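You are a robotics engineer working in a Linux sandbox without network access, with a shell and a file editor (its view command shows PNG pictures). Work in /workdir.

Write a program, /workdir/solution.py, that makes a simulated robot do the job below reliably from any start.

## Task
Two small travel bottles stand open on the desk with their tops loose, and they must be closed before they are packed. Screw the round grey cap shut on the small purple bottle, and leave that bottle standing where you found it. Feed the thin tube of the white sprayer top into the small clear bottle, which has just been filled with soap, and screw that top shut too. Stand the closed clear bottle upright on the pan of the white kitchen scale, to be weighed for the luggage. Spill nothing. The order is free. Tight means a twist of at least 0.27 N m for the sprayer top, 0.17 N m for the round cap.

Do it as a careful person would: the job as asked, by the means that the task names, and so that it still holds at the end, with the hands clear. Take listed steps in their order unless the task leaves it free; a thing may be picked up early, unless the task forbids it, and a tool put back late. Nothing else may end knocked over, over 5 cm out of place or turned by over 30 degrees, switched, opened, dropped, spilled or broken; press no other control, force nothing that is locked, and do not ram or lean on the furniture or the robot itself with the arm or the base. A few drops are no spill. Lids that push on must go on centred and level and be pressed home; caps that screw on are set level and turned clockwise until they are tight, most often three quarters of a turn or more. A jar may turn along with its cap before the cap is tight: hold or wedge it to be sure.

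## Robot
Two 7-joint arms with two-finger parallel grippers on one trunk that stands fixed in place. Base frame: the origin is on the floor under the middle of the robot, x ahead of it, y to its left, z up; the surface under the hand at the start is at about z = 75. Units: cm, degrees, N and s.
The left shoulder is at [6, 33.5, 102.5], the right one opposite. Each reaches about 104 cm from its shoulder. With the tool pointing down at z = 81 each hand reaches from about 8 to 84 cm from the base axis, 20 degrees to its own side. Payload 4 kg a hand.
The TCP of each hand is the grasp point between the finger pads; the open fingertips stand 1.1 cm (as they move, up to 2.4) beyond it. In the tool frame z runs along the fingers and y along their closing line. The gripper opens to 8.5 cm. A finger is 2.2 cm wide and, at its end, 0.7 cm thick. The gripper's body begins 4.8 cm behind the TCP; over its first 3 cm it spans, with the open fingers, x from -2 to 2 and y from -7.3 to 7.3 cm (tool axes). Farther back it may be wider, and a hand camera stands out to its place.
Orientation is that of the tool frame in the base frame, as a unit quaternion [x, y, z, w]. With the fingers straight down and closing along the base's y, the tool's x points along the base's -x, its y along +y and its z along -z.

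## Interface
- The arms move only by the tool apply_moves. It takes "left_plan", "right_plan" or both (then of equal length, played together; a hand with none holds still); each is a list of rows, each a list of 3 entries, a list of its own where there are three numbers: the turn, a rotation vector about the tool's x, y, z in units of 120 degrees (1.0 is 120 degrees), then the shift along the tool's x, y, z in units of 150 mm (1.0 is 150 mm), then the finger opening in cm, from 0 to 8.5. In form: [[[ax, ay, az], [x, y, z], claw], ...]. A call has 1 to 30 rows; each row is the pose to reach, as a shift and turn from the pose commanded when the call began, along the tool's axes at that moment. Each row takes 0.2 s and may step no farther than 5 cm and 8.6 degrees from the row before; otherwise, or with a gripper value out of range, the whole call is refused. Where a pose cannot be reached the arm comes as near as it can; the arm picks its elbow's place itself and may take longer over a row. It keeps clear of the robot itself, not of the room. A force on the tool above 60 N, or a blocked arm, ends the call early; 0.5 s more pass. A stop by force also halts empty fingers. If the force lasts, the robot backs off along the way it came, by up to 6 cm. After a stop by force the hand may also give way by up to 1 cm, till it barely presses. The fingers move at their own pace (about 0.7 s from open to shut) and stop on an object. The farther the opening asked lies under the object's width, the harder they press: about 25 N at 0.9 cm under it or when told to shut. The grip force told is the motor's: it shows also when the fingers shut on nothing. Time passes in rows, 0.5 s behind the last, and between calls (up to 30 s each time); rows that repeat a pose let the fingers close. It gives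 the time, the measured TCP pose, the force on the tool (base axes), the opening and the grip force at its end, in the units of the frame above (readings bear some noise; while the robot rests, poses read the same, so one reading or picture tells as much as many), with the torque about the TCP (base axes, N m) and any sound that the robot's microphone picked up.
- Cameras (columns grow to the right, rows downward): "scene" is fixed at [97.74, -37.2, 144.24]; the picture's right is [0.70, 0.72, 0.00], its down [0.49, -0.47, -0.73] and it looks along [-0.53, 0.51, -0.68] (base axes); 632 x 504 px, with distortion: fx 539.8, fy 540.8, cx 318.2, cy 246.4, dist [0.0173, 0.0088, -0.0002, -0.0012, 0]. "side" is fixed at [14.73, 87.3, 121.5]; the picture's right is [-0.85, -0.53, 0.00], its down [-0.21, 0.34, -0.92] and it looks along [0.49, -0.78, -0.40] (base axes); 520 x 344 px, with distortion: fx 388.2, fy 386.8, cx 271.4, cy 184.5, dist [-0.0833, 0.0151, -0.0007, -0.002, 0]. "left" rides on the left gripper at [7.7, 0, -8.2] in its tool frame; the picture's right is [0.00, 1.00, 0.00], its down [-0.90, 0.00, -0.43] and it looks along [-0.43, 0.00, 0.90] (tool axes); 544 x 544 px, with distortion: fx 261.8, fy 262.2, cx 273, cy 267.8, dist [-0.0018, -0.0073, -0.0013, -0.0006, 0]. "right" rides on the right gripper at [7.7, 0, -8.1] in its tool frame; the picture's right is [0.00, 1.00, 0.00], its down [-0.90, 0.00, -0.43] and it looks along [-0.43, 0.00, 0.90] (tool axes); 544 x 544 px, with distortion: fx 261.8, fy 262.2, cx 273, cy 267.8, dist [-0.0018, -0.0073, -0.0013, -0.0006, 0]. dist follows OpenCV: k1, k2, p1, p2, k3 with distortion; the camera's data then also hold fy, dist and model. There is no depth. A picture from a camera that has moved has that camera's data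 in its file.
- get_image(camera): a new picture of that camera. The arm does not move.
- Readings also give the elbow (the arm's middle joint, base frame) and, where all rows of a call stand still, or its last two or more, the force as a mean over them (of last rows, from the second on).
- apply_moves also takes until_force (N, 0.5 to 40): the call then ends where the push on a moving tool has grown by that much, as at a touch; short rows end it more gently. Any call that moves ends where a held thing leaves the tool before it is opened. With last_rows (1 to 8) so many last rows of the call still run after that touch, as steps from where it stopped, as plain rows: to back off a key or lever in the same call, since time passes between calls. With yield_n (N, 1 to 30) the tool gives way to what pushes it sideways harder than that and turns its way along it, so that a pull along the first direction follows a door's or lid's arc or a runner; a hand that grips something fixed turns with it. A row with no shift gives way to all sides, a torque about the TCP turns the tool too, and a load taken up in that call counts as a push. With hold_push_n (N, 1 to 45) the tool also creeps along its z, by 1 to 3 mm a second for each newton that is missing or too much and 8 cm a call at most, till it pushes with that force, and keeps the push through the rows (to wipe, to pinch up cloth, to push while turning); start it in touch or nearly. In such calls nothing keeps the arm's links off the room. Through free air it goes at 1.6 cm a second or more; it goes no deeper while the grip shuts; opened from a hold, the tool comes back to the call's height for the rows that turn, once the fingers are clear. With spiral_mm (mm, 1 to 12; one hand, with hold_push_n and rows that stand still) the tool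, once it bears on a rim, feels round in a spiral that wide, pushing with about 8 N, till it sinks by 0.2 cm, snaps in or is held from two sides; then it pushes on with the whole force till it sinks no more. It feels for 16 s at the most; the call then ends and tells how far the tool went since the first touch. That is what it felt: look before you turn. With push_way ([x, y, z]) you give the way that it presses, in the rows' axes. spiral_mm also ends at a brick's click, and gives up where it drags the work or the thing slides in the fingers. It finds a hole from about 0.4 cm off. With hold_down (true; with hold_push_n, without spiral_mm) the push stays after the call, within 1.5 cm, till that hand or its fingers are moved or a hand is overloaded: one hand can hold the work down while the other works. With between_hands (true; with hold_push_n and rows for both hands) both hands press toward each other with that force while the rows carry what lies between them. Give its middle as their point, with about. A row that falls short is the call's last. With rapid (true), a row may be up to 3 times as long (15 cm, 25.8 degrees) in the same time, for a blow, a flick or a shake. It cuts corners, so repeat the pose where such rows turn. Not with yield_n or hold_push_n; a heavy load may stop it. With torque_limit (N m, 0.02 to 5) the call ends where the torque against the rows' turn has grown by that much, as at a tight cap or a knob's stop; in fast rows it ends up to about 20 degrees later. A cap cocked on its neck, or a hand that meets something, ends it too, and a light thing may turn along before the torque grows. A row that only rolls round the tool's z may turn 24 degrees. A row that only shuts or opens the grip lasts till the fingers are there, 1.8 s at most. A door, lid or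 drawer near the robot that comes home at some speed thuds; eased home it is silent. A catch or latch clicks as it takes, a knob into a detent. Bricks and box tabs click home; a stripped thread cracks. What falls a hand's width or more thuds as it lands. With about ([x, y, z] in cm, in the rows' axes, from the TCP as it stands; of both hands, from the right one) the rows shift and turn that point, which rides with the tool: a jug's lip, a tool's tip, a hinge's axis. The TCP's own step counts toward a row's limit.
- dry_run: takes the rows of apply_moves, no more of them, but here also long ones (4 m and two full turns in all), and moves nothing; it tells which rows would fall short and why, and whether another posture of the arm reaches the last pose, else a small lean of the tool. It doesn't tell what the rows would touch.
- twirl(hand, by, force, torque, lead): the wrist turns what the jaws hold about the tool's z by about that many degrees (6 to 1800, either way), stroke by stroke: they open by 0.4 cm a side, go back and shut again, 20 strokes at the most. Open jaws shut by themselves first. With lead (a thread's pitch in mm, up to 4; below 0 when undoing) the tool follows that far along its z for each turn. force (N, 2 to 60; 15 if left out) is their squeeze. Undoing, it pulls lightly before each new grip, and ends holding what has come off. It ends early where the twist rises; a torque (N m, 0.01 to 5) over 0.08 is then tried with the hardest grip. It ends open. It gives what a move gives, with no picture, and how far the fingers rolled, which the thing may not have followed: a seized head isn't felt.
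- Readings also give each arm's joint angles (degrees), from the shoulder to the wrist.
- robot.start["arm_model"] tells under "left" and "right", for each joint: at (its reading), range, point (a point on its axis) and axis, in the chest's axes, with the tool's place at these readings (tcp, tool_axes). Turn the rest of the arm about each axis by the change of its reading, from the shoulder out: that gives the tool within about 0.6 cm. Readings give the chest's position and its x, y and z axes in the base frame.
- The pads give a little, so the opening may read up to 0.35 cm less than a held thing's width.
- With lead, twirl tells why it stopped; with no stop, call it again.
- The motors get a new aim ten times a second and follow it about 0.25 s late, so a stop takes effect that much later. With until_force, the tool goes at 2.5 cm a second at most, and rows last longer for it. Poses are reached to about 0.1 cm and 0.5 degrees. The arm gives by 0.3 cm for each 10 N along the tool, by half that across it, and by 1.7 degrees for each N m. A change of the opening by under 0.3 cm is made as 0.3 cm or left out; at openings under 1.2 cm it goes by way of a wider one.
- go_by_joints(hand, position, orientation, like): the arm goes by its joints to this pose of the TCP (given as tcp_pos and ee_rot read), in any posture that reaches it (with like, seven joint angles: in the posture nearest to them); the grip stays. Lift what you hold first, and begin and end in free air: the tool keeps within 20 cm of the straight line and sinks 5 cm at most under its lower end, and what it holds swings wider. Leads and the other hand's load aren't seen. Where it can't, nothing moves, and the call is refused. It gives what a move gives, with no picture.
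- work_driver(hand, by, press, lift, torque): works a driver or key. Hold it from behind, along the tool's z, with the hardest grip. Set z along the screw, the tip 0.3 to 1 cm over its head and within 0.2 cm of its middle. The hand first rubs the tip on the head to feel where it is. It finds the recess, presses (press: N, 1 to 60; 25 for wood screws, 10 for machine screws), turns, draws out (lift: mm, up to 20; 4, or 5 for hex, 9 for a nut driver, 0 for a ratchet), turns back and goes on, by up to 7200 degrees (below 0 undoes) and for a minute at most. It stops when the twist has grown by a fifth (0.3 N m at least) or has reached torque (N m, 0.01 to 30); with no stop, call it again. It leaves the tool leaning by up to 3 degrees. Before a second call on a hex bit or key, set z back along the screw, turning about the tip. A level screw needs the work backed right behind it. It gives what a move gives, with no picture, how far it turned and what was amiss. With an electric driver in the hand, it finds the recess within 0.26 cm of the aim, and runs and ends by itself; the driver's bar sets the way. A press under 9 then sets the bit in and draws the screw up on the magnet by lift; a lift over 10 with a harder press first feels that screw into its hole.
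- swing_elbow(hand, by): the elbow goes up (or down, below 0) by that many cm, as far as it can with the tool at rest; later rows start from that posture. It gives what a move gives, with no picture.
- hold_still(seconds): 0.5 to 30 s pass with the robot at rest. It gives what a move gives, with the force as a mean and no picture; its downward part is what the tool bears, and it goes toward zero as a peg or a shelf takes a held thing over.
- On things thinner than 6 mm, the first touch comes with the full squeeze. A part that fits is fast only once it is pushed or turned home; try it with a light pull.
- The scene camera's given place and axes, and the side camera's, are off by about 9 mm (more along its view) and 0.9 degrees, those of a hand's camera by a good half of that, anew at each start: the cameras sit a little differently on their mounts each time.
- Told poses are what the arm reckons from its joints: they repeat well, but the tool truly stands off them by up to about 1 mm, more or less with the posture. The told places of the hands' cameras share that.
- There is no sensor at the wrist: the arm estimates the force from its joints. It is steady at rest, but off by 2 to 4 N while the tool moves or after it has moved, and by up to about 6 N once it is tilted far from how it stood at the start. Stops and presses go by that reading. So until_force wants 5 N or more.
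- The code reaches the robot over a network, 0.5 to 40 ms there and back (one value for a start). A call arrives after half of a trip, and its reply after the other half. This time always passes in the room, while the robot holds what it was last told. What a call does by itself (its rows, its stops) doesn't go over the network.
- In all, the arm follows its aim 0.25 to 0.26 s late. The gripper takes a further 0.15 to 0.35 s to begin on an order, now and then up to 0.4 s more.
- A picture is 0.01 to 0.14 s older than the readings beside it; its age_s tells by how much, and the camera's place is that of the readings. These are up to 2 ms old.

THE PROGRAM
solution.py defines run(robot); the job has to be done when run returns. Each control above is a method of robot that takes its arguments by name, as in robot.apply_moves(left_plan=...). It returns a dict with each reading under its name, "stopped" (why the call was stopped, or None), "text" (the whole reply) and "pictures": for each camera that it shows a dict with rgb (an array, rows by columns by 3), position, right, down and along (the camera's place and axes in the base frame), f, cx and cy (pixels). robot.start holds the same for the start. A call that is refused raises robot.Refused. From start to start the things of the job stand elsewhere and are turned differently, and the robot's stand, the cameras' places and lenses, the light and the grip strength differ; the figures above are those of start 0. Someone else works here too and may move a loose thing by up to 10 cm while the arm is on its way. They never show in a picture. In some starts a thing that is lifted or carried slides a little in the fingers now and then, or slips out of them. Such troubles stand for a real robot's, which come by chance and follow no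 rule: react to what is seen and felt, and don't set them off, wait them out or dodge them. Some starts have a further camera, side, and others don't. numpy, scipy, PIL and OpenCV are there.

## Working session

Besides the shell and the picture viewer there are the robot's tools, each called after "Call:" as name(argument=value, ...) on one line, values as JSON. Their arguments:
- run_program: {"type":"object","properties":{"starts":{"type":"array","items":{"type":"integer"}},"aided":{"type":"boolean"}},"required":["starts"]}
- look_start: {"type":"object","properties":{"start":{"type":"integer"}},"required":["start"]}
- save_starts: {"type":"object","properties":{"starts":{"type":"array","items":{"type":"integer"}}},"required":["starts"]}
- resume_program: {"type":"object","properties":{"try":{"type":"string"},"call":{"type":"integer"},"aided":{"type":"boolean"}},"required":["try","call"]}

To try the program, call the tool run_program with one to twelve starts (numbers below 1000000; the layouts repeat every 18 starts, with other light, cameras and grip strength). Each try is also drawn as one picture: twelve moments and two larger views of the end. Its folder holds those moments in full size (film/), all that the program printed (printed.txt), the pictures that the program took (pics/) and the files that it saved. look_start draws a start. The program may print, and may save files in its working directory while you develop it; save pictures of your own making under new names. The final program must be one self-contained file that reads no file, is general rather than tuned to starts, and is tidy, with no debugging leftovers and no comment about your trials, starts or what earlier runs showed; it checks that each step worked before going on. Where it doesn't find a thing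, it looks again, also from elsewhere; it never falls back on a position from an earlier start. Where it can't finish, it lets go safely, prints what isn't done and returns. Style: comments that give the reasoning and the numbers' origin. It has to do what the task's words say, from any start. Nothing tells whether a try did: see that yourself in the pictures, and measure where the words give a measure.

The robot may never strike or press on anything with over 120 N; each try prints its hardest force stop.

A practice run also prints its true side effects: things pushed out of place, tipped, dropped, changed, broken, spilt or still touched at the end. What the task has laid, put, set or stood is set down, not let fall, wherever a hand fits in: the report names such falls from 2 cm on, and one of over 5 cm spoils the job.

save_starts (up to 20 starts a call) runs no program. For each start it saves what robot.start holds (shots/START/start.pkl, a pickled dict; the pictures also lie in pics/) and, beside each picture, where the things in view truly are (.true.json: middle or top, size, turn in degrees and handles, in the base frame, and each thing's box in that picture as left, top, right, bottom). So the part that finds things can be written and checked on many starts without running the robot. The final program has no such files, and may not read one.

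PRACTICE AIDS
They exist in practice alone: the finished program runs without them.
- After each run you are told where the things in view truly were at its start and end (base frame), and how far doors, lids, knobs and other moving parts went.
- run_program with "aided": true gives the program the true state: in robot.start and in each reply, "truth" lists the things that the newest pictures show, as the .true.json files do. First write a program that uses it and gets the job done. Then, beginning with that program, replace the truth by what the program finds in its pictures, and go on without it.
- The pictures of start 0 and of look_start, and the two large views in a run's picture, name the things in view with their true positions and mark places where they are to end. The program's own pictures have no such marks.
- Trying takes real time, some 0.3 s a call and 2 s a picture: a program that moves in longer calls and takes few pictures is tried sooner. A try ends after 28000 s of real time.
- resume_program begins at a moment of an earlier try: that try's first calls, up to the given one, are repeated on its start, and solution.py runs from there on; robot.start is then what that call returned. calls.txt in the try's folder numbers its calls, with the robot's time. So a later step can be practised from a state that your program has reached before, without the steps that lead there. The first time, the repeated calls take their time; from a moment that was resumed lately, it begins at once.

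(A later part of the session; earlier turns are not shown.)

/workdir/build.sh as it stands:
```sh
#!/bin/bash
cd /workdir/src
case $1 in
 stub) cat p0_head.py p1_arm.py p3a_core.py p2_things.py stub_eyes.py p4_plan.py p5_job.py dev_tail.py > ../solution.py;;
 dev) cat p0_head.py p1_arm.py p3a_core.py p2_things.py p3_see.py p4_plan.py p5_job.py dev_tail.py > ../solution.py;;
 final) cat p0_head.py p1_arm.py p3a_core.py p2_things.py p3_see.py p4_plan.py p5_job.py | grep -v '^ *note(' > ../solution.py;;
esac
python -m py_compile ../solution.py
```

```bash
cd /workdir; ./build.sh final; cat src/p0_head.py src/p1_arm.py
```

```text
"""Close two travel bottles and stand the clear one on the kitchen scale.

One hand holds a bottle from the side while it stands on the desk; the other sets the top on and
screws it down from above. Things are found by laying their outlines over the hand cameras'
pictures, and are looked at again before each grasp. Lengths are in cm, angles in degrees.
"""
from collections import namedtuple

import cv2
import numpy as np
from scipy.spatial.transform import Rotation

DESK = 75.0             # height of the desk, from the robot's description
UP = np.array([0.0, 0.0, 1.0])
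WIDE = 8.5              # the gripper's full opening
SAFE_HEIGHT = 13.0      # over the desk: the tallest thing of the job, a closed bottle, is 11.3 high

Pose = namedtuple("Pose", "p R")    # a place and the axes (columns) there, in the base frame


class Setback(Exception):
    """A step did not work out; the stage may be begun again from a fresh look."""


class Refusal(Setback):
    """A move could not be begun; nothing has been touched."""


class Unfinished(Exception):
    """The stage cannot be done."""


def unit(v):
    v = np.asarray(v, float)
    return v / np.linalg.norm(v, axis=-1, keepdims=True)


def heading(azimuth):
    a = np.radians(azimuth)
    return np.array([np.cos(a), np.sin(a), 0.0])


def azimuth_of(v):
    return float(np.degrees(np.arctan2(v[1], v[0])))


def wrap(angle):
    return (angle + 180.0) % 360.0 - 180.0


def turn(vector):
    """The matrix of a rotation vector given in degrees."""
    return Rotation.from_rotvec(vector, degrees=True).as_matrix()


def turn_between(R0, R1):
    """The rotation vector (degrees, in the axes R0) that takes R0 to R1."""
    return Rotation.from_matrix(np.swapaxes(R0, -1, -2) @ R1).as_rotvec(degrees=True)


def aim(azimuth, pitch):
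    """Tool axes with the fingers along azimuth, pitch below level, closing level.

    The camera is on top; with a pitch over 90 the hand has tipped over and it is underneath.
    """
    h, p = heading(azimuth), np.radians(pitch)
    z = np.cos(p) * h - np.sin(p) * UP
    x = np.sin(p) * h + np.cos(p) * UP
    return np.column_stack([x, np.cross(z, x), z])


def shifted(pose, by):
    return Pose(pose.p + by, pose.R)


def carried(by, local):
    """The pose of something that has the pose local in the frame by."""
    return Pose(by.p + local.p @ by.R.T, by.R @ local.R)


def seen_from(frame, pose):
    """The other way round: a pose in that frame."""
    return Pose((pose.p - frame.p) @ frame.R, frame.R.T @ pose.R)


def between(a, b, step, angle):
    """Poses from a (left out) straight to b, at most step and angle apart."""
    w = turn_between(a.R, b.R)
    n = int(max(np.linalg.norm(b.p - a.p) / step, np.linalg.norm(w) / angle)) + 1
    parts = np.arange(1, n + 1)[:, None] / n
    return [Pose(p, R) for p, R in zip(a.p + parts * (b.p - a.p), a.R @ turn(parts * w))]


def stacked(poses):
    return Pose(np.array([s.p for s in poses]), np.array([s.R for s in poses]))


# ------------------------------------------------------------------------------------------------
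# The arm: its joints, the room it takes up, and its moves
# ------------------------------------------------------------------------------------------------

class Chain:
    """Kinematics of one arm, from the start's arm_model. All methods take many postures at once."""

    LEVER = 30.0            # cm that one radian of turn counts for: about the length of the hand
    SWIVELS = (0, 20, 40)   # of the elbow, from straight up outward

    def __init__(self, start, side):
        model = start["arm_model"][side]
        chest, origin = np.array(start["chest axes"]).T, np.array(start["chest position"])
        self.at, self.range = np.array(model["at"]), np.array(model["range"])
        self.points = np.array(model["point"]) @ chest.T + origin
        self.axes = unit(np.array(model["axis"]) @ chest.T)
        self.cross = np.array([np.cross(np.eye(3), a) for a in self.axes])
        self.tcp = chest @ model["tcp"] + origin
        self.tool = Rotation.from_matrix(chest @ np.array(model["tool_axes"]).T).as_matrix()
        self.shoulder = self.points[1]
        self.lengths = np.linalg.norm(np.diff([*self.points[1::2], self.tcp], axis=0), axis=1)
        # With all joints at 0 the arm stands straight up, and they turn about z and y by turns.
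        # The two arms are mirror images, so their z joints count opposite ways.
        s = np.sign(self.axes[0, 2])
        self.sense = np.array([s, 1, -s, 1, -s, 1, -s])
        joints = Rotation.identity()
        for axis, angle in zip("zyzyzyz", self.at * self.sense):
            joints = joints * Rotation.from_euler(axis, angle, degrees=True)
        self.flange = joints.inv() * Rotation.from_matrix(self.tool)

    def forward(self, q):
        """The tool's pose, and a point on each joint's axis with that axis."""
        R, t = np.tile(np.eye(3), (len(q), 1, 1)), np.zeros((len(q), 3))
        points, axes = np.empty((len(q), 7, 3)), np.empty((len(q), 7, 3))
        for i, K in enumerate(self.cross):
            points[:, i], axes[:, i] = R @ self.points[i] + t, R @ self.axes[i]
            a = np.radians(q[:, i] - self.at[i])[:, None, None]
            R = R @ (np.eye(3) + np.sin(a) * K + (1 - np.cos(a)) * (K @ K))
            t = points[:, i] - R @ self.points[i]
        return Pose(R @ self.tcp + t, R @ self.tool), points, axes

    def solve(self, goal, q, rounds=4):
        """Damped least squares from q on, much as the robot follows rows. Gives q and the miss."""
        for _ in range(rounds):
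            tool, points, axes = self.forward(q)
            twist = Rotation.from_matrix(goal.R @ np.swapaxes(tool.R, 1, 2)).as_rotvec()
            miss = np.hstack([goal.p - tool.p, self.LEVER * twist])
            Jt = np.concatenate([np.cross(axes, tool.p[:, None] - points), self.LEVER * axes], 2)
            step = Jt @ np.linalg.solve(np.swapaxes(Jt, 1, 2) @ Jt + 2 * np.eye(6), miss[:, :, None])
            step = np.degrees(step[:, :, 0])
            q = q + step / np.maximum(1, np.abs(step).max(1, keepdims=True) / 20)
        return q, np.linalg.norm(miss, axis=1)

    def postures(self, goal):
        """For each goal, the postures with the elbow at each of SWIVELS and the wrist bent either way.

        Shoulder and wrist are ball joints to within about a centimetre, which solve then makes good.
        """
        upper, fore, reach = self.lengths
        line = goal.p - reach * goal.R[:, :, 2] - self.shoulder
        span = np.clip(np.linalg.norm(line, axis=1, keepdims=True), upper - fore + 1, upper + fore - 0.1)
        at_shoulder = np.arccos((upper ** 2 + span ** 2 - fore ** 2) / (2 * upper * span))
        bend = np.degrees(np.arccos((span ** 2 - upper ** 2 - fore ** 2) / (2 * upper * fore)))
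        line, found = unit(line), []
        for swivel in self.SWIVELS:
            hinge = Rotation.from_rotvec(-np.sign(self.shoulder[1]) * swivel * line, degrees=True).apply(
                unit(np.cross(UP, line)))
            along = Rotation.from_rotvec(-at_shoulder * hinge).apply(line)
            arm = Rotation.from_matrix(np.stack([np.cross(hinge, along), hinge, along], 2))
            first = arm.as_euler("ZYZ", degrees=True)
            first = np.where(np.abs(first[:, 2:]) > 100, first * [1, -1, 1] + [180, 0, 180], first)
            wrist = (arm * Rotation.from_euler("y", bend, degrees=True)).inv() * Rotation.from_matrix(goal.R)
            last = (wrist * self.flange.inv()).as_euler("ZYZ", degrees=True)
            found += [np.hstack([first, bend, twin]) for twin in (last, last * [1, -1, 1] + [180, 0, 180])]
        q = wrap(np.stack(found, 1) * self.sense)
        goal = Pose(np.repeat(goal.p, len(found), 0), np.repeat(goal.R, len(found), 0))
        return wrap(self.solve(goal, q.reshape(-1, 7))[0]).reshape(q.shape)

    def trunk_gap(self, joints):
        """How much farther the links keep off the robot's mast, its other shoulder and the beam between
        the shoulders than they must; nearer than that, the robot refuses the move."""
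        x, y, z = np.moveaxis(link_points(joints), -1, 0)
        ahead, aside, height = self.shoulder
        return np.min([np.hypot(x, y) - 14.3, np.hypot(x - ahead, y + aside) - 12, np.hypot(x - ahead, z - height) - 9],
                      axis=(0, -1))

    def strain(self, q):
        """How awkward postures are: 0 when easy, infinite within 6 degrees of a joint's stop."""
        room = np.minimum(q - self.range[:, 0], self.range[:, 1] - q)
        cost = (np.maximum(0, 1 - room / [40, 25, 40, 20, 45, 20, 45]) ** 2).sum(-1) * 4
        cost += 2 * np.maximum(0, 1 - np.abs(q[..., 5]) / 25) ** 2      # a straight wrist is singular,
        cost += 2 * np.maximum(0, 1 - q[..., 1] / 20) ** 2              # an upright upper arm too,
        cost += 3 * np.maximum(0, 1 - (q[..., 3] - 12) / 25) ** 2       # and so is a straight elbow
        return np.where((room.min(-1) < 6) | (q[..., 3] < 15), np.inf, cost)


def fingertip(opening):
    """How far the fingertips stand beyond the TCP: they swing on links 5.7 long, from 1.1 to 2.4."""
    return np.sqrt(5.715 ** 2 - (opening / 2 - 0.6) ** 2) - 3.3


def hand_boxes(opening):
    """The hand as boxes in the tool frame, rows of (x0, y0, z0), (x1, y1, z1); y counts both ways."""
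    half, tip = opening / 2, fingertip(opening)
    return np.array([
        [(-1.1, half, tip - 3.8), (1.1, half + 0.8, tip)],                      # pad
        [(-0.8, half, tip - 3.8), (0.8, half + 1.5, tip - 1.2)],                # back of the pad
        [(-2.0, half, -4.8), (2.0, half + 2.8, tip - 3.4)],                     # finger links
        [(-2.0, 0.0, -9.0), (2.0, 6.4 + 0.9 * (opening / WIDE) ** 2, -4.6)],    # palm and knuckles
        [(-3.7, 0.0, -16.5), (3.7, 3.7, -7.8)],                                 # motor housing
        [(-5.6, 0.0, -12.0), (0.0, 2.0, -8.0)],                                 # plug on the underside
        [(0.0, 0.0, -11.5), (10.0, 1.4, -8.0)],                                 # camera on its bracket
        [(0.0, 0.0, -16.5), (7.5, 4.5, -14.3)]])                                # module on the wrist


def box_points(boxes, count):
    """A lattice of count points a side in each box, and their mirror images in y."""
    steps = np.linspace(0, 1, count)
    lattice = np.stack(np.meshgrid(steps, steps, steps), -1).reshape(-1, 3)
    points = (boxes[:, :1] + lattice * (boxes[:, 1:] - boxes[:, :1])).reshape(-1, 3)
    return np.vstack([points, points * [1, -1, 1]])


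def box_gaps(boxes, local):
    """Distance from points in the tool frame to the nearest box."""
    local = np.stack([local[..., 0], np.abs(local[..., 1]), local[..., 2]], -1)[..., None, :]
    out = np.maximum(np.maximum(boxes[:, 0] - local, local - boxes[:, 1]), 0)
    return np.sqrt((out * out).sum(-1).min(-1))


LINK_RADIUS = 4.8       # of the arm's tubes and joints


def link_points(joints):
    """Centres of the balls that stand for the arm from the elbow to the gripper's flange."""
    parts = np.linspace(0, 1, 8)[:, None]
    elbow, wrist, flange = (joints[..., None, i, :] for i in (3, 5, 6))
    return np.concatenate([elbow + parts * (wrist - elbow),
                           wrist + parts[::2] * 0.85 * (flange - wrist)], -2)


class Room:
    """What a hand must keep off: the desk, the scale, points on things, and balls of the other arm."""

    def __init__(self, points, balls=None, scale=None):
        self.points, self.scale = np.asarray(points, np.float32).reshape(-1, 3), scale
        self.balls = np.zeros((0, 3)) if balls is None else balls

    def with_arm(self, chain, q, opening):
        tool, joints, _ = chain.forward(q[None])
        hand = box_points(hand_boxes(opening), 4) @ tool.R[0].T + tool.p[0]
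        return Room(np.vstack([self.points, hand]), np.vstack([self.balls, link_points(joints)[0]]), self.scale)

    def hand_gap(self, tool, boxes):
        """The least clearance of the hand at each of these poses."""
        corners = box_points(boxes, 2) @ np.swapaxes(tool.R, 1, 2) + tool.p[:, None]
        pads = np.arange(corners.shape[1]) % (8 * len(boxes)) < 8       # they may come 0.2 over the desk
        gaps = (corners[..., 2] - floor_under(corners, self.scale, 0.5) + 0.55 * pads).min(1)
        boxes = boxes.astype(np.float32)
        for i, (p, R) in enumerate(zip(*tool)):
            for points, radius in ((self.points, 0.0), (self.balls, LINK_RADIUS)):
                local = ((points - p) @ R).astype(np.float32)
                near = local[(np.abs(local - [2, 0, -7]) < np.array([11, 10, 13]) + radius).all(1)]
                if len(near):
                    gaps[i] = min(gaps[i], box_gaps(boxes, near).min() - radius)
        return gaps

    def link_gap(self, joints):
        """The least clearance of the arm's links in each of these postures."""
        own = link_points(joints)
        gaps = (own[..., 2] - DESK).min(-1)
        gaps = np.minimum(gaps, 76.0 - np.abs(own[..., 1]).max(-1))     # no farther out than needed
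        # The robot refuses to bring its arms within about 3.5 of each other.
        for points, radius in ((self.points[::3], 0.0), (self.balls, LINK_RADIUS + 3.0)):
            if len(points):
                square = (own ** 2).sum(-1)[..., None] + (points ** 2).sum(-1) - 2 * own @ points.T
                gaps = np.minimum(gaps, np.sqrt(np.maximum(square.min((-2, -1)), 0)) - radius)
        return gaps - LINK_RADIUS


MARGIN = 0.7            # least clearance; things are placed to about 0.2 and the arm to 0.1
Plan = namedtuple("Plan", "cost index route first last")    # first, last: postures at the route's ends


class Hand:
    """One arm with its gripper. link.reading is the robot's latest reply."""

    def __init__(self, link, side):
        self.link, self.side = link, side
        self.chain = Chain(link.reading, side)
        self.other = None           # the robot's other hand
        self.asked = WIDE           # the opening last asked for
        self.held = None            # the thing between the fingers,
        self.in_hand = None         # its pose in the tool frame,
        self.taken_by = None        # and the plan by which it was taken
        self.barred = []            # postures that the arm could not get to, or on from
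        self.way_out = []           # poses that lead back up to SAFE_HEIGHT, the nearest last
        # While idle it waits on its own side, out of the other hand's way.
        self.rest = Pose(np.array([44.0, 1.4 * self.chain.shoulder[1], DESK + 22]), aim(0, 70))
        self.rest_posture = min(self.chain.postures(stacked([self.rest]))[0, :2], key=lambda q: abs(q[4]) + abs(q[6]))

    def read(self, name):
        return np.array(self.link.reading[f"{self.side}_{name}"], float)

    @property
    def pose(self):
        return Pose(self.read("tcp_pos"), Rotation.from_quat(self.read("ee_rot")).as_matrix())

    @property
    def joints(self):
        return self.read("joint angles")

    @property
    def opening(self):
        return float(self.read("opening"))

    def rows(self, poses):
        here = self.pose
        return [[(turn_between(here.R, s.R) / 120).tolist(), ((s.p - here.p) @ here.R / 15).tolist(),
                 self.asked] for s in poses]

    def play(self, rows, **options):
        return self.link.call("apply_moves", **{self.side + "_plan": rows}, **options)["stopped"]

    def grip(self, opening):
        self.asked = float(opening)
        self.play([[[0, 0, 0], [0, 0, 0], self.asked]])
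        return self.opening

    def move(self, *goals, step=3.0, angle=8.0):
        """Go through the goals in straight lines, step cm a row at most."""
        poses = [self.pose]
        for goal in goals:
            poses += between(poses[-1], goal, step, angle)
        for i in range(1, len(poses), 30):
            stopped = self.play(self.rows(poses[i:i + 30]))
            if stopped:
                raise Setback(f"the {self.side} hand was stopped: {stopped}")
            # A move that begins while the hand presses on something ends up to 1 off.
            if np.linalg.norm(self.pose.p - poses[i:i + 30][-1].p) > 1.4:
                raise Setback(f"the {self.side} hand fell short of its goal")

    def roll(self, angle):
        """Turn about the tool's z. In rows of over 10 degrees the elbow would join in and wander off."""
        angles = np.linspace(0, angle, int(abs(angle) / 10) + 2)[1:]
        stopped = self.play([[[0, 0, a / 120], [0, 0, 0], self.asked] for a in angles])
        if stopped:
            raise Setback(f"the {self.side} hand was stopped: {stopped}")

    def choose(self, routes, boxes, room, extra=0.0, start=None, margin=MARGIN):
        """Plans for those routes (lists of poses) that the arm can follow, the easiest first.

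        extra is each route's own cost. With start the arm must begin from that posture.
        """
        # Once a plan is under way less room will do: close looks shift things, and the elbows stray.
        margin, link_margin = (margin - 0.2, 0.6) if self.held or self.other.held else (margin, 1.5)
        paths, costs, kept = [], [], []
        for i, route in enumerate(routes):
            if room.hand_gap(stacked(route[1:]), boxes).min() < margin:
                continue
            path = route[:1] + [s for a, b in zip(route, route[1:]) for s in between(a, b, 2.5, 12)]
            gap = room.hand_gap(stacked(path), boxes).min()
            if gap >= margin:
                paths.append(path)
                costs.append(np.broadcast_to(extra, len(routes))[i] + max(0.0, 1.8 - gap) * 1.5)
                kept.append(i)
        if not paths:
            return []
        if start is None:
            first = self.chain.postures(stacked([path[0] for path in paths]))
        else:
            first = np.tile(start, (len(paths), 1, 1))
        kinds = first.shape[1]
        q = first = first.reshape(-1, 7)
        worst = np.zeros(len(q))
        for posture in self.barred:
            worst[np.abs(first - posture)[:, :4].max(1) < 8] = np.inf
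        for k in range(max(map(len, paths))):
            goal = stacked([path[min(k, len(path) - 1)] for path in paths for _ in range(kinds)])
            before = q
            q, miss = self.chain.solve(goal, q)
            joints = self.chain.forward(q)[1]
            blocked = ((miss > 0.3) | (np.abs(q - before).max(1) > 40)
                       | (room.link_gap(joints) < link_margin) | (self.chain.trunk_gap(joints) < 0))
            worst = np.maximum(worst, np.where(blocked, np.inf, self.chain.strain(q)))
        total = worst + np.repeat(costs, kinds) + np.abs(first - self.joints).max(1) / 200
        total += 0.25 * (np.arange(len(q)) % kinds // 2)        # an outward elbow only where it helps
        best = total.reshape(-1, kinds).argmin(1) + kinds * np.arange(len(paths))
        plans = [Plan(total[j], i, routes[i], first[j], q[j]) for i, j in zip(kept, best) if total[j] < np.inf]
        return sorted(plans, key=lambda plan: plan.cost)

    def dead_end(self, what):
        """The setback where the job cannot go on from this grasp; another one will be chosen next time."""
        self.barred.append(self.taken_by.first)
        return Setback(what)

    def is_free(self, corners, boxes, room):
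        """Whether the path through these postures stays up high and off the other arm."""
        if (corners[1:] < self.chain.range[:, 0] + 2).any() or (corners[1:] > self.chain.range[:, 1] - 2).any():
            return False
        q = np.vstack([np.linspace(a, b, int(np.abs(b - a).max() / 4) + 2) for a, b in zip(corners, corners[1:])])
        tool, joints, _ = self.chain.forward(q)
        points = box_points(boxes, 2) @ np.swapaxes(tool.R, 1, 2) + tool.p[:, None]
        # Beyond the things of the job stands taller clutter, and behind the hands the robot's trunk.
        height = (points[..., 2] - DESK - np.clip(points[..., 0] - 82, 0, 10)).min(1) - SAFE_HEIGHT + 1.5
        behind = points[..., 0].min(1) - 16
        for gaps in (lambda: height, lambda: behind, lambda: self.chain.trunk_gap(joints),
                     lambda: room.link_gap(joints) - 1.5, lambda: room.hand_gap(tool, boxes) - 2):
            gaps = gaps()
            if gaps.min() < min(0.0, gaps[0] - 0.2, gaps[-1] - 0.2):     # the ends may be tighter
                return False
        return True

    def travel(self, goal, posture, boxes, room):
        """Go to a pose at SAFE_HEIGHT by the joints, by way of one other posture if need be."""
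        spread = np.random.default_rng(0).normal(size=(400, 7)) * [25, 20, 20, 25, 40, 35, 40]
        spread *= np.linspace(0.2, 1.5, len(spread))[:, None]
        detours = [None] + list(spread + [0, -10, 0, 0, 0, 0, 0])      # leaning back lifts the hand
        refusals = 0
        for detour in detours:
            here = self.joints
            corners = [here, posture] if detour is None else [here, (here + posture) / 2 + detour, posture]
            if not self.is_free(corners, boxes, room):
                continue
            try:
                for a, b in zip(corners, corners[1:]):
                    self.hop(a, b, goal if b is posture else None)
                return
            except Refusal:
                refusals += 1
                if refusals > 20:
                    break
        self.barred.append(posture)
        raise Refusal(f"no free way for the {self.side} arm")

    def hop(self, a, b, goal):
        """Follow the joints' straight line in short hops, so that the robot keeps to that line."""
        count = int(np.abs((b - a) / [45, 45, 45, 45, 70, 45, 100]).max()) + 1
        for k, q in enumerate(np.linspace(a, b, count + 1)[1:], 1):
            tool = self.chain.forward(q[None])[0]
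            p, R = goal if goal is not None and k == count else (tool.p[0], tool.R[0])
            reply = self.link.call("go_by_joints", hand=self.side, position=p.tolist(), like=q.tolist(),
                                   orientation=Rotation.from_matrix(R).as_quat().tolist())
            if reply["stopped"]:
                raise Setback(f"the {self.side} arm was stopped: {reply['stopped']}")


class Link:
    """The robot and its latest readings."""

    def __init__(self, robot):
        self.robot, self.reading = robot, robot.start

    def call(self, name, **arguments):
        try:
            self.reading = getattr(self.robot, name)(**arguments)
        except self.robot.Refused as reason:
            raise Refusal(f"{name} was refused: {reason}") from None
        return self.reading
```

```bash
cd /workdir; cat src/p3a_core.py src/p2_things.py
```

```text
# ------------------------------------------------------------------------------------------------
# Outlines and pictures
# ------------------------------------------------------------------------------------------------
# An outline is an array with a row for each sample: a point (3), the edge's direction there (3),
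# a radius, and the normal (3) of a face that must be turned to the camera for the edge to show,
# or zeros. With a radius the edge is the silhouette of a rod that runs through the point.

NEAR, FAR = 1, -1


def line(a, b, count, radius=0.0):
    a, b = np.array(a, float), np.array(b, float)
    parts = (np.arange(count)[:, None] + 0.5) / count
    return np.hstack([a + parts * (b - a), np.tile([*unit(b - a), radius, 0, 0, 0], (count, 1))])


def wall(radius, low, high, count):
    """Both sides of a cylinder round the z axis."""
    return np.vstack([line((0, 0, low), (0, 0, high), count, r) for r in (radius, -radius)])


def ring(radius, height, count, part=0, rounding=0.0):
    """A circle round the z axis: all of it, or its NEAR or FAR part."""
    a = (np.arange(count) + 0.5) * 2 * np.pi / count
    out = np.column_stack([np.cos(a), np.sin(a), 0 * a])
    return np.hstack([(radius - rounding) * out + (height - rounding) * UP, np.cross(UP, out),
                      np.full((count, 1), rounding), part * out])


def frame(length, width, middle, count, corner):
    """The sides of a level rectangle, short of its corners."""
    x, y = np.array([length / 2, 0, 0]), np.array([0, width / 2, 0])
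    return np.vstack([line(middle + s * a - b + corner * unit(b), middle + s * a + b - corner * unit(b), count)
                      for a, b in ((x, y), (y, x)) for s in (1, -1)])


def moved(outline, pose):
    p, R = pose
    return np.hstack([outline[:, :3] @ R.T + p, outline[:, 3:6] @ R.T, outline[:, 6:7], outline[:, 7:] @ R.T])


def circles(radius, heights, count=10):
    """Bare points round the z axis."""
    return np.vstack([ring(radius, z, count)[:, :3] for z in heights])


def packed(*layers):
    """Layers of values between -2.5 and 2.5 as one image of bytes; a survey keeps over a hundred."""
    return np.clip(np.dstack(layers) * 50 + 128.5, 0, 255).astype(np.uint8)


def sample(image, u, v):
    """A packed image's values at many places; 0 outside it."""
    values = [cv2.remap(image, u[i:i + 30000], v[i:i + 30000], cv2.INTER_LINEAR, borderValue=(128,) * 3)
              for i in range(0, len(u), 30000)]
    return (np.concatenate(values) - np.float32(128)) / 50


def blurred(image, sigma):
    return cv2.GaussianBlur(image, (0, 0), sigma)


def ramp(x, none, full):
    return np.clip((x - none) / (full - none), 0, 1)


def pale(light, red, blue):
    return ramp(np.abs(red), 0.25, 0.12) * ramp(np.abs(blue), 0.22, 0.12) * ramp(light, -1.3, -0.8)


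# How far a pixel has a tint, from its green and from its red and blue against its green, all three
# as logarithms and with the white desk at 0. The limits lie between the things' own colours and
# those round them: the purple label has a blue of 0.3, the grey cap of 0.04, the mat a red of 1.5.
TINTS = {
    "pale": pale,
    "lilac": lambda light, red, blue: pale(light, red, blue) * ramp(blue - red / 4, -0.01, 0.05),
    "violet": lambda light, red, blue: ramp(blue, 0.08, 0.2) * ramp(red, 0.5, 0.3) * ramp(light, -1.6, -1.3),
    "soap": lambda light, red, blue: ramp(blue, 0.0, -0.1) * ramp(light, -0.2, -0.45) * ramp(red, 1.3, 0.9),
    "dark": lambda light, red, blue: ramp(light, -0.6, -1.1)}


class View:
    """A picture of a hand's camera, freed of distortion."""

    def __init__(self, picture, tool, opening):
        self.focal, self.centre = np.array([picture["f"], picture["fy"]]), np.array([picture["cx"], picture["cy"]])
        lens = np.vstack([np.column_stack([np.diag(self.focal), self.centre]), UP])
        self.rgb = cv2.undistort(np.asarray(picture["rgb"]), lens, np.asarray(picture["dist"], float))
        self.told = self.camera = Pose(np.array(picture["position"], float), Rotation.from_matrix(
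            np.column_stack([picture[axis] for axis in ("right", "down", "along")])).as_matrix())
        self.tool, self.opening = tool, opening
        self.free = np.zeros(self.rgb.shape[:2], bool)
        self.free[6:-6, 6:-6] = True
        self.fields = {}

    def pixels(self, points):
        local = (points - self.camera.p) @ self.camera.R
        return local[..., :2] / np.maximum(local[..., 2:], 1) * self.focal + self.centre

    def settle(self, mount, white):
        """Shift the camera to where it truly sits on the hand, and blank the hand's own fingers."""
        self.camera, self.white = shifted(self.told, self.tool.R @ mount), white
        self.blank(self.tool, box_points(hand_boxes(self.opening)[:4], 2))

    def blank_finger(self, tool, opening):
        """Blank the nearer finger of the other hand; its farther one is behind what it holds."""
        fingers = box_points(hand_boxes(opening)[:3], 2).reshape(2, -1, 3)
        self.blank(tool, fingers[int((self.camera.p - tool.p) @ tool.R[:, 1] < 0)])

    def blank(self, tool, boxes):
        """Leave out of account what boxes hide, given by their corners in that tool's frame."""
        hidden = np.zeros(self.free.shape, np.uint8)
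        for corners in boxes.reshape(-1, 8, 3):
            corners = self.pixels(corners @ tool.R.T + tool.p)
            cv2.fillConvexPoly(hidden, cv2.convexHull(corners.astype(np.int32)), 1)
        self.free[cv2.dilate(hidden, np.ones((5, 5), np.uint8)) > 0] = False
        self.fields = {}

    def edges(self, sigma):
        """Per pixel the edge's strength as a vector at twice its angle, and whether the view is free.

        Taking away a wider blur drops the soft shadows; dividing by the neighbourhood makes the
        faint edge of a grey cap on the desk count about as much as a bold one.
        """
        if sigma not in self.fields:
            image = np.sqrt(self.rgb.astype(np.float32) + 8) @ np.float32([[1, 1, 1], [1, -1, 1], [1, 0, -2]])
            image = blurred(image, sigma) - blurred(image, 3 * sigma)
            gx, gy = (cv2.Sobel(image, -1, *way, scale=sigma / 8) for way in ((1, 0), (0, 1)))
            grain = np.median((gx * gx + gy * gy)[self.free][::7], axis=0) + np.float32([0.06, 0.02, 0.03]) ** 2
            xx, yy, xy = ((a * b) @ (1 / grain) for a, b in ((gx, gx), (gy, gy), (gx, gy)))
            around = blurred(xx + yy, 2.5 * sigma) + 12
            gain = self.free / np.sqrt(around * (xx + yy + 12))
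            self.fields[sigma] = packed((xx - yy) * gain, 2 * xy * gain, self.free)
        return self.fields[sigma]

    def tint(self, name):
        """Per pixel how far it has that tint, and whether the view is free."""
        if name not in self.fields:
            red, light, blue = np.moveaxis(np.log(blurred(self.rgb.astype(np.float32), 1.2) + 8) - self.white, 2, 0)
            self.fields[name] = packed(TINTS[name](light, red - light, blue - light) * self.free, self.free)
        return self.fields[name]

    def trace(self, outline, poses):
        """Where the outline falls for each of the poses: column, row, the edge's direction, and if it shows."""
        R = (self.camera.R.T @ poses.R).astype(np.float32)
        origin = ((poses.p - self.camera.p) @ self.camera.R).astype(np.float32)
        outline = outline.astype(np.float32)
        (x, y, z), (a, b, c), (k, l, m) = (np.moveaxis(R @ outline[:, i:i + 3].T, -2, 0) for i in (0, 3, 7))
        x, y, z = x + origin[:, :1], y + origin[:, 1:2], z + origin[:, 2:]
        n = np.array([y * c - z * b, z * a - x * c, x * b - y * a])     # across both the ray and the edge
        radius = outline[:, 6]
        aside = (n * n).sum(0) - radius ** 2        # a rod that is seen end on has no silhouette
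        reach = radius / np.sqrt(np.maximum(aside, 1e-2))
        x, y, z = x + reach * n[0], y + reach * n[1], z + reach * n[2]
        shows = (z > 1) & (x * k + y * l + z * m <= 0) & (aside > 3 * radius ** 2)
        z = np.maximum(z, 1)
        x, y = x / z, y / z
        u, v = (np.float32(f) * w + np.float32(middle) for f, w, middle in zip(self.focal, (x, y), self.centre))
        return u, v, a - x * c, b - y * c, shows

    def match(self, outline, poses, sigma):
        """For each pose and sample: how well the picture has that edge there, and how much it counts."""
        u, v, du, dv, shows = self.trace(outline, poses)
        field = sample(self.edges(sigma), u, v)
        fit = ((dv * dv - du * du) * field[..., 0] - 2 * du * dv * field[..., 1]) / (du * du + dv * dv + 1e-9)
        return fit * shows, field[..., 2] * shows

    def shade(self, points, poses, name):
        """The same for the tint at bare points."""
        pixels = self.pixels(points @ np.swapaxes(poses.R, 1, 2) + poses.p[:, None]).astype(np.float32)
        return np.moveaxis(sample(self.tint(name), pixels[..., 0], pixels[..., 1]), 2, 0)


def evidence(views, samples, poses, kind):
    """The mean fit over all views of an outline (kind: its blur) or of points (kind: their tint).

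    What is hardly in view counts for less.
    """
    total, count = np.zeros(len(poses.p)), np.full(len(poses.p), 0.5 * len(samples))
    size = np.linalg.norm(samples[:, :3], axis=1).max()
    for view in views:
        local = (poses.p - view.camera.p) @ view.camera.R
        near = np.flatnonzero(np.abs(local[:, :2]).max(1) < local[:, 2] + size)      # the lens takes in 45 degrees
        for part in np.array_split(near, len(near) // 2000 + 1) if len(near) else ():
            fit, weight = (view.shade if kind in TINTS else view.match)(samples, Pose(poses.p[part], poses.R[part]), kind)
            total[part] += fit.sum(1)
            count[part] += weight.sum(1)
    return total / count


def climb(score, seeds, spread, rounds, tries=60):
    """Improve each seed (a row of numbers) by trying others round it, ever closer. Gives them and their scores."""
    random = np.random.default_rng(0)
    for k in range(rounds):
        steps = random.uniform(-1, 1, (tries, seeds.shape[1])) * spread * 0.6 ** k
        steps[0] = 0
        trials = seeds[:, None] + steps
        scores = score(trials.reshape(-1, seeds.shape[1])).reshape(len(seeds), tries)
        seeds = trials[np.arange(len(seeds)), scores.argmax(1)]
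    return seeds, scores.max(1)


def distinct(rows, scores, apart, count):
    """Indices of the best rows whose places lie apart."""
    scores, chosen = scores.copy(), []
    while len(chosen) < count and scores.max() > -np.inf:
        chosen.append(scores.argmax())
        scores[np.linalg.norm(rows[:, :2] - rows[chosen[-1], :2], axis=1) < apart] = -np.inf
    return chosen


# ------------------------------------------------------------------------------------------------
# The things of the job. Their measures were taken from close pictures; z runs along a thing's axis.
# ------------------------------------------------------------------------------------------------

class Thing:
    """hull: points that a hand must keep off. outline: its edges. spots: places on it and their tints.

    OPEN: how far the fingers open for it. WIDTHS: between these the opening reads when they hold it.
    FOUND, STILL_THERE: the least verdicts of a search of the desk and of a close look; they lie
    between what the thing itself scores and what anything else on the desk does.
    """

    REACH = 96.0            # from the robot's axis: farther out no hand could take it
    yaws = (0.0,)           # to try in a search; one will do for a round thing that stands
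    yaw_per_cm = 0.0        # the turn that shifts its outline about as much as 1 cm does
    rest = Pose(np.zeros(3), np.eye(3))     # how it lies on a surface, at a yaw of 0

    def __init__(self):
        self.pose = None    # while it is not known, or sits on a bottle
        self.circle = (np.zeros(2), self.REACH)     # where to search for it

    def forget(self, within=None):
        """Give up its pose; it will be sought within that distance of it, or else anywhere in reach."""
        self.circle = (self.row(self.pose)[:2], within) if within else (np.zeros(2), self.REACH)
        self.pose = None

    @property
    def place(self):
        return None if self.pose is None else self.pose.p

    def points(self):
        return np.zeros((0, 3)) if self.pose is None else self.hull @ self.pose.R.T + self.pose.p

    def resting(self, rows, scale):
        """The poses for rows of x, y and yaw, on the desk or on the scale."""
        yaw = turn(rows[:, 2:] * UP)
        foot = np.column_stack([rows[:, :2], np.zeros(len(rows))])
        foot[:, 2] = floor_under(foot, scale)
        return Pose(foot + yaw @ self.rest.p, yaw @ self.rest.R)

    def lying(self, row, scale):
        return Pose(*(part[0] for part in self.resting(row[None], scale)))

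    def row(self, pose):
        """The other way round: x, y and yaw of a pose."""
        yaw = pose.R @ self.rest.R.T
        return np.append((pose.p - yaw @ self.rest.p)[:2], azimuth_of(yaw[:, 0]))


class Top(Thing):
    """seat: its pose on its bottle before it is turned. THREAD, SINK: how far it then turns and sinks.

    It is tight once the twist has reached TWIST (N m) at PULLS strokes in a row. The wrist's reading
    strays, so that is 0.15 or more over the twist that the task asks for.
    """

    REACH = 88.0            # it is taken from above


class Cap(Top):
    """Its place is the middle of its rim."""

    name, radius = "round cap", 1.52
    OPEN, WIDTHS = 5.4, (2.7, 3.3)
    FOUND, STILL_THERE = 1.1, 0.62
    seat, THREAD, SINK = Pose(6.65 * UP, np.eye(3)), 350.0, 0.28
    TWIST, PULLS = 0.32, 2
    hull = circles(1.55, (0.4, 1.7, 3.0))
    head = in_air = outline = np.vstack([wall(1.51, 0, 2.4, 5), ring(1.5, 0, 20, NEAR), ring(1.51, 3.05, 24, FAR, 0.6)])
    # It is a shade bluer than the desk round it.
    spots = [(circles(0.6, (0.8, 2.2), 3), "lilac", 0.6), (circles(3.1, (1.5,), 8), "lilac", -0.6),
             (circles(0.6, (0.8, 2.2), 3), "pale", 0.5)]


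class Sprayer(Top):
    """Its place is the middle of its ribbed collar; z runs along the tube."""

    name, radius = "sprayer top", 1.22
    OPEN, WIDTHS = 4.2, (1.6, 2.7)
    FOUND, STILL_THERE = 0.7, 0.47
    TUBE = 6.65             # from the collar's middle to the tube's tip
    seat, THREAD, SINK = Pose(7.9 * UP, turn([180, 0, 0])), 530.0, 0.42
    TWIST, PULLS = 0.45, 3  # its seal gives by some degrees after the first pull
    yaws, yaw_per_cm = np.arange(0.0, 360.0, 15.0), 20.0
    rest = Pose(1.29 * UP, turn([0, 83, 0]))        # on its collar and its hood, the tube 7 degrees up
    hull = np.vstack([circles(1.22, (-0.65, 0.65)), circles(1.0, (-3.0, -2.2, -1.4)),
                      circles(0.3, np.linspace(1.5, TUBE, 7), 3)])
    head = np.vstack([wall(1.24, -0.6, 0.6, 3), ring(1.18, 0.67, 12, NEAR), ring(1.17, -0.6, 12, NEAR),
                      wall(0.9, -2.9, -0.8, 4), ring(0.93, -3.02, 10), ring(0.58, -2.55, 6)])
    outline = np.vstack([head, wall(0.32, 0.9, 1.7, 2), wall(0.12, 2.0, 6.6, 8)])
    in_air = np.vstack([outline, wall(0.12, 2.0, 6.65, 14)])       # off the white desk the tube shows well
    spots = [(circles(0.7, (-0.3, 0.2), 4), "pale", 0.2)]


class Bottle(Thing):
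    """Its place is the middle of its foot."""

    OPEN = 6.6

    def __init__(self, name, radius, mouth, top, body, neck, spots, verdicts):
        super().__init__()
        self.FOUND, self.STILL_THERE = verdicts
        self.WIDTHS = (2 * radius - 0.45, 2 * radius + 0.2)
        self.name, self.radius, self.mouth, self.top = name, radius, mouth, top
        self.body, self.neck, self.spots = np.vstack(body), np.vstack(neck), spots
        self.capped = self.tight = False
        self.turned = None  # how far its top has been turned, from when a hand set out to fetch that

    @property
    def hull(self):
        own = circles(self.radius, np.linspace(0.5, self.mouth, 8))
        return np.vstack([own, self.top.hull @ self.top.seat.R.T + self.top.seat.p]) if self.capped else own

    def points(self):
        """A bottle that a new search has missed most likely still stands where it stood."""
        if self.pose is None and self.circle[1] < self.REACH:
            return self.hull + [*self.circle[0], DESK]
        return super().points()

    @property
    def outline(self):
        if not self.capped:
            return np.vstack([self.body, self.neck])
        return np.vstack([self.body, moved(self.top.head, shifted(self.top.seat, -self.tight * self.top.SINK * UP))])


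def purple_bottle(top):
    return Bottle("purple bottle", 1.6, 7.5, top,
                  body=[wall(1.6, 0.3, 5.5, 7), ring(1.6, 5.5, 20, NEAR), ring(1.6, 0.3, 16, NEAR)],
                  neck=[ring(0.94, 7.52, 20), wall(0.97, 6.8, 7.5, 1)],
                  spots=[(circles(0.8, (0.8, 2.0, 3.2), 4), "violet", 0.5)], verdicts=(0.85, 0.55))


def clear_bottle(top):
    return Bottle("clear bottle", 1.45, 7.8, top,
                  body=[wall(1.38, 0.2, 5.3, 8), ring(1.45, 0.3, 16, NEAR), ring(1.32, 2.85, 16), ring(1.4, 5.5, 12)],
                  neck=[ring(0.92, 6.5, 10), ring(0.9, 7.7, 16)],
                  spots=[(circles(0.6, (2.0, 2.8), 4), "soap", 0.3)], verdicts=(0.63, 0.43))


class Scale(Thing):
    """Its place is the middle of its foot; x runs from its display to its far end."""

    name = "kitchen scale"
    LENGTH, WIDTH, HEIGHT = 22.0, 17.0, 1.8
    FOUND, STILL_THERE = 0.75, 0.5
    PAN = np.array([1.8, 0.0, HEIGHT])          # the middle of the part behind the display and the key
    KEY = np.array([-8.65, -5.45, HEIGHT])
    yaws, yaw_per_cm, radius = np.arange(0.0, 360.0, 6.0), 6.0, 1.0
    rest = Pose(-KEY * [1, 1, 0], np.eye(3))    # a search turns it about its black key
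    hull = frame(LENGTH, WIDTH, (0, 0, HEIGHT), 16, 0.0)[:, :3]
    outline = np.vstack([moved(ring(0.9, 0.1, 16), Pose(KEY, np.eye(3))), frame(2.3, 6.0, (-8.6, 0, HEIGHT), 5, 0.1),
                         frame(LENGTH, WIDTH, (0, 0, HEIGHT), 8, 2.5)])
    spots = [(KEY + circles(0.65, (0.1,), 6), "dark", 0.2), (KEY + circles(1.6, (0.0,), 6), "pale", 0.2)]

    @property
    def pan(self):
        return self.pose.p + self.pose.R @ self.PAN

    def covers(self, points, margin):
        local = np.abs((points - self.pose.p) @ self.pose.R)
        return (local[..., 0] < self.LENGTH / 2 + margin) & (local[..., 1] < self.WIDTH / 2 + margin)


def floor_under(points, scale, margin=0.0):
    """The height of what things stand on there: the scale, if it is known, or the desk."""
    if scale is None or scale.pose is None:
        return DESK
    return DESK + scale.HEIGHT * scale.covers(points, margin)
```

```bash
cd /workdir; cat src/p3_see.py
```

```text
# ------------------------------------------------------------------------------------------------
# Seeing
# ------------------------------------------------------------------------------------------------

NEARBY = 14.0           # how far from its last place a thing is sought: someone may move it by 10


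def lattice(*axes):
    return np.stack(np.meshgrid(*axes, indexing="ij"), -1).reshape(-1, len(axes))


def pad_outline(opening):
    """The edges of the finger pads that the hand's own camera sees, in the tool frame."""
    half, tip = opening / 2, fingertip(opening)
    return np.vstack([edge for s in (1, -1) for edge in (
        line((0.6, s * (half + 0.12), tip - 0.5), (0.6, s * (half + 0.55), tip - 0.5), 5, -s * 0.5),
        line((-0.5, s * half, tip), (0.5, s * half, tip), 5),
        line((-1.1, s * half, tip - 3.4), (-1.1, s * half, tip - 0.7), 8),
        line((1.1, s * (half + 0.65), tip - 1.1), (1.1, s * (half + 0.65), tip - 0.5), 3),
        line((-1.1, s * (half + 0.1), tip - 3.75), (-1.1, s * (half + 0.4), tip - 3.75), 2))])


def tinted(views, thing, poses):
    return sum(weight * evidence(views, points, poses, tint) for points, tint, weight in thing.spots)


def bare_desk(views):
    """Those of the places within easy reach that show as white desk with a hand's width round them."""
    places = lattice(np.arange(44.0, 68.0, 4.0), np.arange(-32.0, 33.0, 4.0), [DESK])
    around = np.vstack([circles(6.0, [0], 16), circles(3.0, [0], 6)])
    return list(places[evidence(views, around, Pose(places, np.tile(np.eye(3), (len(places), 1, 1))), "pale") > 0.8])


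def freedoms(shifts, turns=()):
    """Rows of a shift (cm) and a rotation vector (degrees): how far a pose may be off, either way."""
    return np.array([[*shift, 0, 0, 0] for shift in shifts] + [[0, 0, 0, *vector] for vector in turns])


def snap(views, outline, pose, free, pivot, doubt=0.05):
    """The pose within those freedoms at which the views best show the outline, and how well they do.

    Turns go about the pivot. Using a freedom to the full costs doubt, so what does not show stays put.
    """
    def poses(rows):
        twists = rows @ free
        turns = turn(twists[:, 3:])
        return Pose(pivot + twists[:, :3] + turns @ (pose.p - pivot), turns @ pose.R)

    def score(sigma):
        return lambda rows: evidence(views, outline, poses(rows), sigma) - doubt * (rows ** 2).sum(1)

    count = len(free)
    rows = np.random.default_rng(0).uniform(-1, 1, (2 * 5 ** count + 200, count))
    rows *= np.linspace(0.3, 1.0, len(rows))[:, None] ** 0.5
    rows, scores = climb(score(2.2), rows[np.argsort(-score(2.2)(rows))[:16]], np.full(count, 0.35), 4, 25 * count)
    rows, scores = climb(score(1.2), rows, np.full(count, 0.1), 3, 15 * count)
    best = poses(rows[[scores.argmax()]])
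    return Pose(best.p[0], best.R[0]), evidence(views, outline, best, 1.2)[0] * (1 + 0.5 / len(views))


def anchor(view, bottle, outline):
    """Shift the view's camera so that it sees the held bottle just where that is thought to be.

    What is then measured in the view is measured against the bottle, and the camera's errors cancel.
    """
    ray = unit(bottle.place + 6.0 * UP - view.camera.p)
    across = unit(np.cross(ray, view.camera.R[:, 1]))
    free = freedoms([0.6 * across, 0.6 * np.cross(ray, across)])
    seen, _ = snap([view], outline, bottle.pose, free, bottle.place)
    view.camera = shifted(view.camera, bottle.place - seen.p)


class Eyes:
    def __init__(self, link, scale):
        self.link, self.scale = link, scale
        self.cameras = {}       # for each hand: how far its camera sits off its told place, and its white
        self.doubts = []        # things and the places where a close look did not bear them out

    def shoot(self, hand):
        view = View(self.link.robot.get_image(camera=hand.side)["pictures"][hand.side], hand.pose, hand.opening)
        if hand.side in self.cameras:
            view.settle(*self.cameras[hand.side])
        return view

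    def calibrate(self, hand, views):
        """The cameras sit about 0.5 off their told places; the hand's own pads show by how much."""
        if hand.side in self.cameras or not views:
            return
        mount = np.zeros(3)
        for reach, count, sigma in ((1.7, 23, 2.0), (0.3, 11, 1.0), (0.08, 9, 1.0)):
            mounts = mount + lattice(*[np.linspace(-reach, reach, count)] * 3)
            fits = sum(view.match(pad_outline(view.opening), Pose(view.tool.p - mounts @ view.tool.R.T,
                                                                  view.tool.R[None]), sigma)[0].mean(1) for view in views)
            mount = mounts[fits.argmax()]
        colours = np.log(np.vstack([view.rgb[::4, ::4].reshape(-1, 3) for view in views]).astype(np.float32) + 8)
        colours = colours[np.ptp(colours, axis=1) < 0.35]
        white = np.median(colours[colours[:, 1] >= np.percentile(colours[:, 1], 70)], axis=0)
        self.cameras[hand.side] = (mount, white)
        for view in views:
            view.settle(mount, white)

    # ---- things at rest

    def resting(self, thing, rows):
        return thing.resting(rows, None if thing is self.scale else self.scale)

    def score(self, thing, views, rows, sigma, every=1):
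        """How well the views together show the thing at each of the rows (x, y, yaw)."""
        poses = self.resting(thing, rows)
        return evidence(views, thing.outline[::every], poses, sigma) + tinted(views, thing, poses)

    def verdict(self, thing, views, row):
        """The same for one row, where each view may be off by 0.3: the cameras are not known better."""
        slack = np.linspace(-0.3, 0.3, 7)
        poses, total, count = self.resting(thing, row + lattice(slack, slack, [0])), 0.0, 0.0
        for view in views:
            fit, weight = (part.sum(1) for part in view.match(thing.outline, poses, 1.0))
            total, count = total + fit.max(), count + weight[fit.argmax()]
        return total / max(count, len(thing.outline) * 0.75) + tinted(views, thing, self.resting(thing, row[None]))[0]

    def refine(self, thing, views, rows):
        """From rows that a search in steps of 0.5 gave to the best rows near them."""
        rows = rows[distinct(rows, self.score(thing, views, rows, 2.2, 2), 1.0, 5 + len(rows) // 120)]
        spread = np.array([0.5, 0.5, 0.5 * thing.yaw_per_cm])
        rows, _ = climb(lambda rows: self.score(thing, views, rows, 1.8), rows, spread, 3)
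        return climb(lambda rows: self.score(thing, views, rows, 1.0), rows, spread / 3, 4, 30)

    def nearby(self, thing, views):
        """The best row within about 1.5 of where the thing is thought to be."""
        steps = np.linspace(-1.5, 1.5, 9)
        rows = thing.row(thing.pose) + lattice(steps, steps, np.unique(steps * 0.6 * thing.yaw_per_cm))
        rows, scores = self.refine(thing, views, rows)
        return rows[scores.argmax()]

    def doubted(self, thing, row):
        return sum(other is thing and np.linalg.norm(place - row[:2]) < 1.0 for other, place in self.doubts)

    def search(self, thing, views, others):
        """The best row for the thing in its circle, clear of the others, and its verdict."""
        places = lattice(np.arange(28.0, 102.0, 0.5), np.arange(-52.0, 62.0, 0.5), [0.0])
        places = places[np.linalg.norm(places[:, :2] - thing.circle[0], axis=1) < thing.circle[1]]
        for other in others:
            if other is not self.scale:
                places = places[np.linalg.norm(places[:, :2] - other.place[:2], axis=1) > other.radius + 0.5]
        if len(thing.yaws) > 1:     # its first spots do not hang on the yaw, and rule out most places
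            points, tint, _ = thing.spots[0]
            places = places[evidence(views, points, self.resting(thing, places), tint) > 0.25]
        rows = (places[:, None] + np.outer(thing.yaws, UP)).reshape(-1, 3)
        if not len(rows):
            return None, 0.0
        rough = np.concatenate([self.score(thing, views, part, 3.0, 3) for part in np.array_split(rows, len(thing.yaws))])
        rows, _ = self.refine(thing, views, rows[np.argsort(-rough)[:20000]])
        verdicts = [self.verdict(thing, views, row) for row in rows]
        best = np.argmax([verdict - 0.08 * self.doubted(thing, row) for row, verdict in zip(rows, verdicts)])
        note("search", thing.name, rows[best].round(2), np.sort(verdicts)[::-1][:3].round(2), err(thing, rows[best]))
        return rows[best], verdicts[best]

    def find(self, things, views, leniency):
        """Give each thing its pose, or None where the views do not show it."""
        for thing in things:
            if thing.pose is not None:
                thing.forget(NEARBY)
        for thing in things:
            row, verdict = self.search(thing, views, [other for other in things if other.pose is not None])
            # In a small circle little else looks like it, so less proof will do.
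            if verdict > thing.FOUND * leniency * (0.75 if thing.circle[1] <= NEARBY else 1.0):
                thing.pose = thing.lying(row, None if thing is self.scale else self.scale)

    def confirm(self, thing, views, insist=True):
        """Check in the last view that the thing is still where it was, and place it better from all.

        A place that was doubted before and then found again by a search needs less proof.
        """
        was, row = thing.row(thing.pose), self.nearby(thing, views)
        verdict = self.verdict(thing, views[-1:], row)
        note("confirm", thing.name, "%.2f" % verdict, (row - was).round(2), err(thing, row))
        if verdict > thing.STILL_THERE - 0.1 * self.doubted(thing, was):
            thing.pose = thing.lying(row, None if thing is self.scale else self.scale)
        elif insist:
            self.doubts.append((thing, was[:2]))
            raise Setback(f"the {thing.name} is not where it was")

    # ---- things in a hand

    def sight_stood(self, hand):
        """Place the bottle that the hand has just shut on: the pads have centred it between them."""
        bottle, tool = hand.held, hand.pose
        across = tool.R[:, 1]
        along = unit(np.cross(across, UP))
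        pose = shifted(bottle.pose, -((bottle.place - tool.p) @ across) * across)
        seen, fit = snap([self.shoot(hand)], bottle.outline, pose, freedoms([0.6 * along, 0.3 * across]), pose.p)
        bottle.pose = shifted(pose, ((seen.p - pose.p) @ along) * along)
        hand.in_hand = seen_from(tool, bottle.pose)
        note("stood", "%.2f" % fit, err(bottle, bottle.place))

    def sight_carried(self, hand):
        """See whether the bottle has slid or tipped between the pads."""
        pose, fit = self.held_pose(hand.held.outline, self.shoot(hand), None, hand.in_hand)
        note("carried", "%.2f" % fit, (seen_from(hand.pose, pose).p - hand.in_hand.p).round(2), pose.R[:, 2].round(2))
        hand.in_hand = seen_from(hand.pose, pose)

    def pair(self, *hands):
        """The views of two hands that work together, each without the other's finger."""
        views = [self.shoot(hand) for hand in hands]
        for view, other in zip(views, hands[::-1]):
            view.blank_finger(other.pose, other.opening)
        return views

    def sight_top(self, hand, holder):
        """Measure the top in the hand against the bottle in the holder."""
        own, beside = self.pair(hand, holder)
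        for view in (own, beside):
            anchor(view, holder.held, holder.held.outline)
        pose, fit = self.held_pose(hand.held.in_air, own, beside, hand.in_hand)
        note("top", "%.2f" % fit, (seen_from(hand.pose, pose).p - hand.in_hand.p).round(2), pose.R[:, 2].round(2), err2(hand.held, holder.held, pose))
        if fit < 0.3:
            raise Setback(f"the {hand.held.name} does not sit in the fingers as it should")
        hand.in_hand = seen_from(hand.pose, pose)

    def held_pose(self, outline, own, beside, in_hand):
        """Where the thing in the hand is, and how well it shows; it can slide and tip between the pads.

        The hand's own view tells little along its line of sight; the view from beside adds that.
        """
        pose, hinge = carried(own.tool, in_hand), own.tool.R[:, 1]
        pads = own.tool.p + own.tool.R[:, 2]
        ray = unit(np.cross(np.cross(hinge, pads - own.camera.p), hinge))
        across = np.cross(ray, hinge)
        if beside is None:
            return snap([own], outline, pose, freedoms([1.2 * across, 0.6 * ray], [12 * hinge]), pads, 0.1)
        pose, _ = snap([own], outline, pose, freedoms([1.0 * across, 0.4 * hinge], [2.0 * ray]), pads)
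        pose, _ = snap([own, beside], outline, pose, freedoms([1.2 * ray], [12 * hinge]), pads)
        free = freedoms([0.25 * across, 0.25 * hinge, 0.25 * ray], [2.0 * hinge, 2.0 * ray])
        return snap([own, beside], outline, pose, free, pose.p + 2.0 * pose.R[:, 2], 0.02)
```

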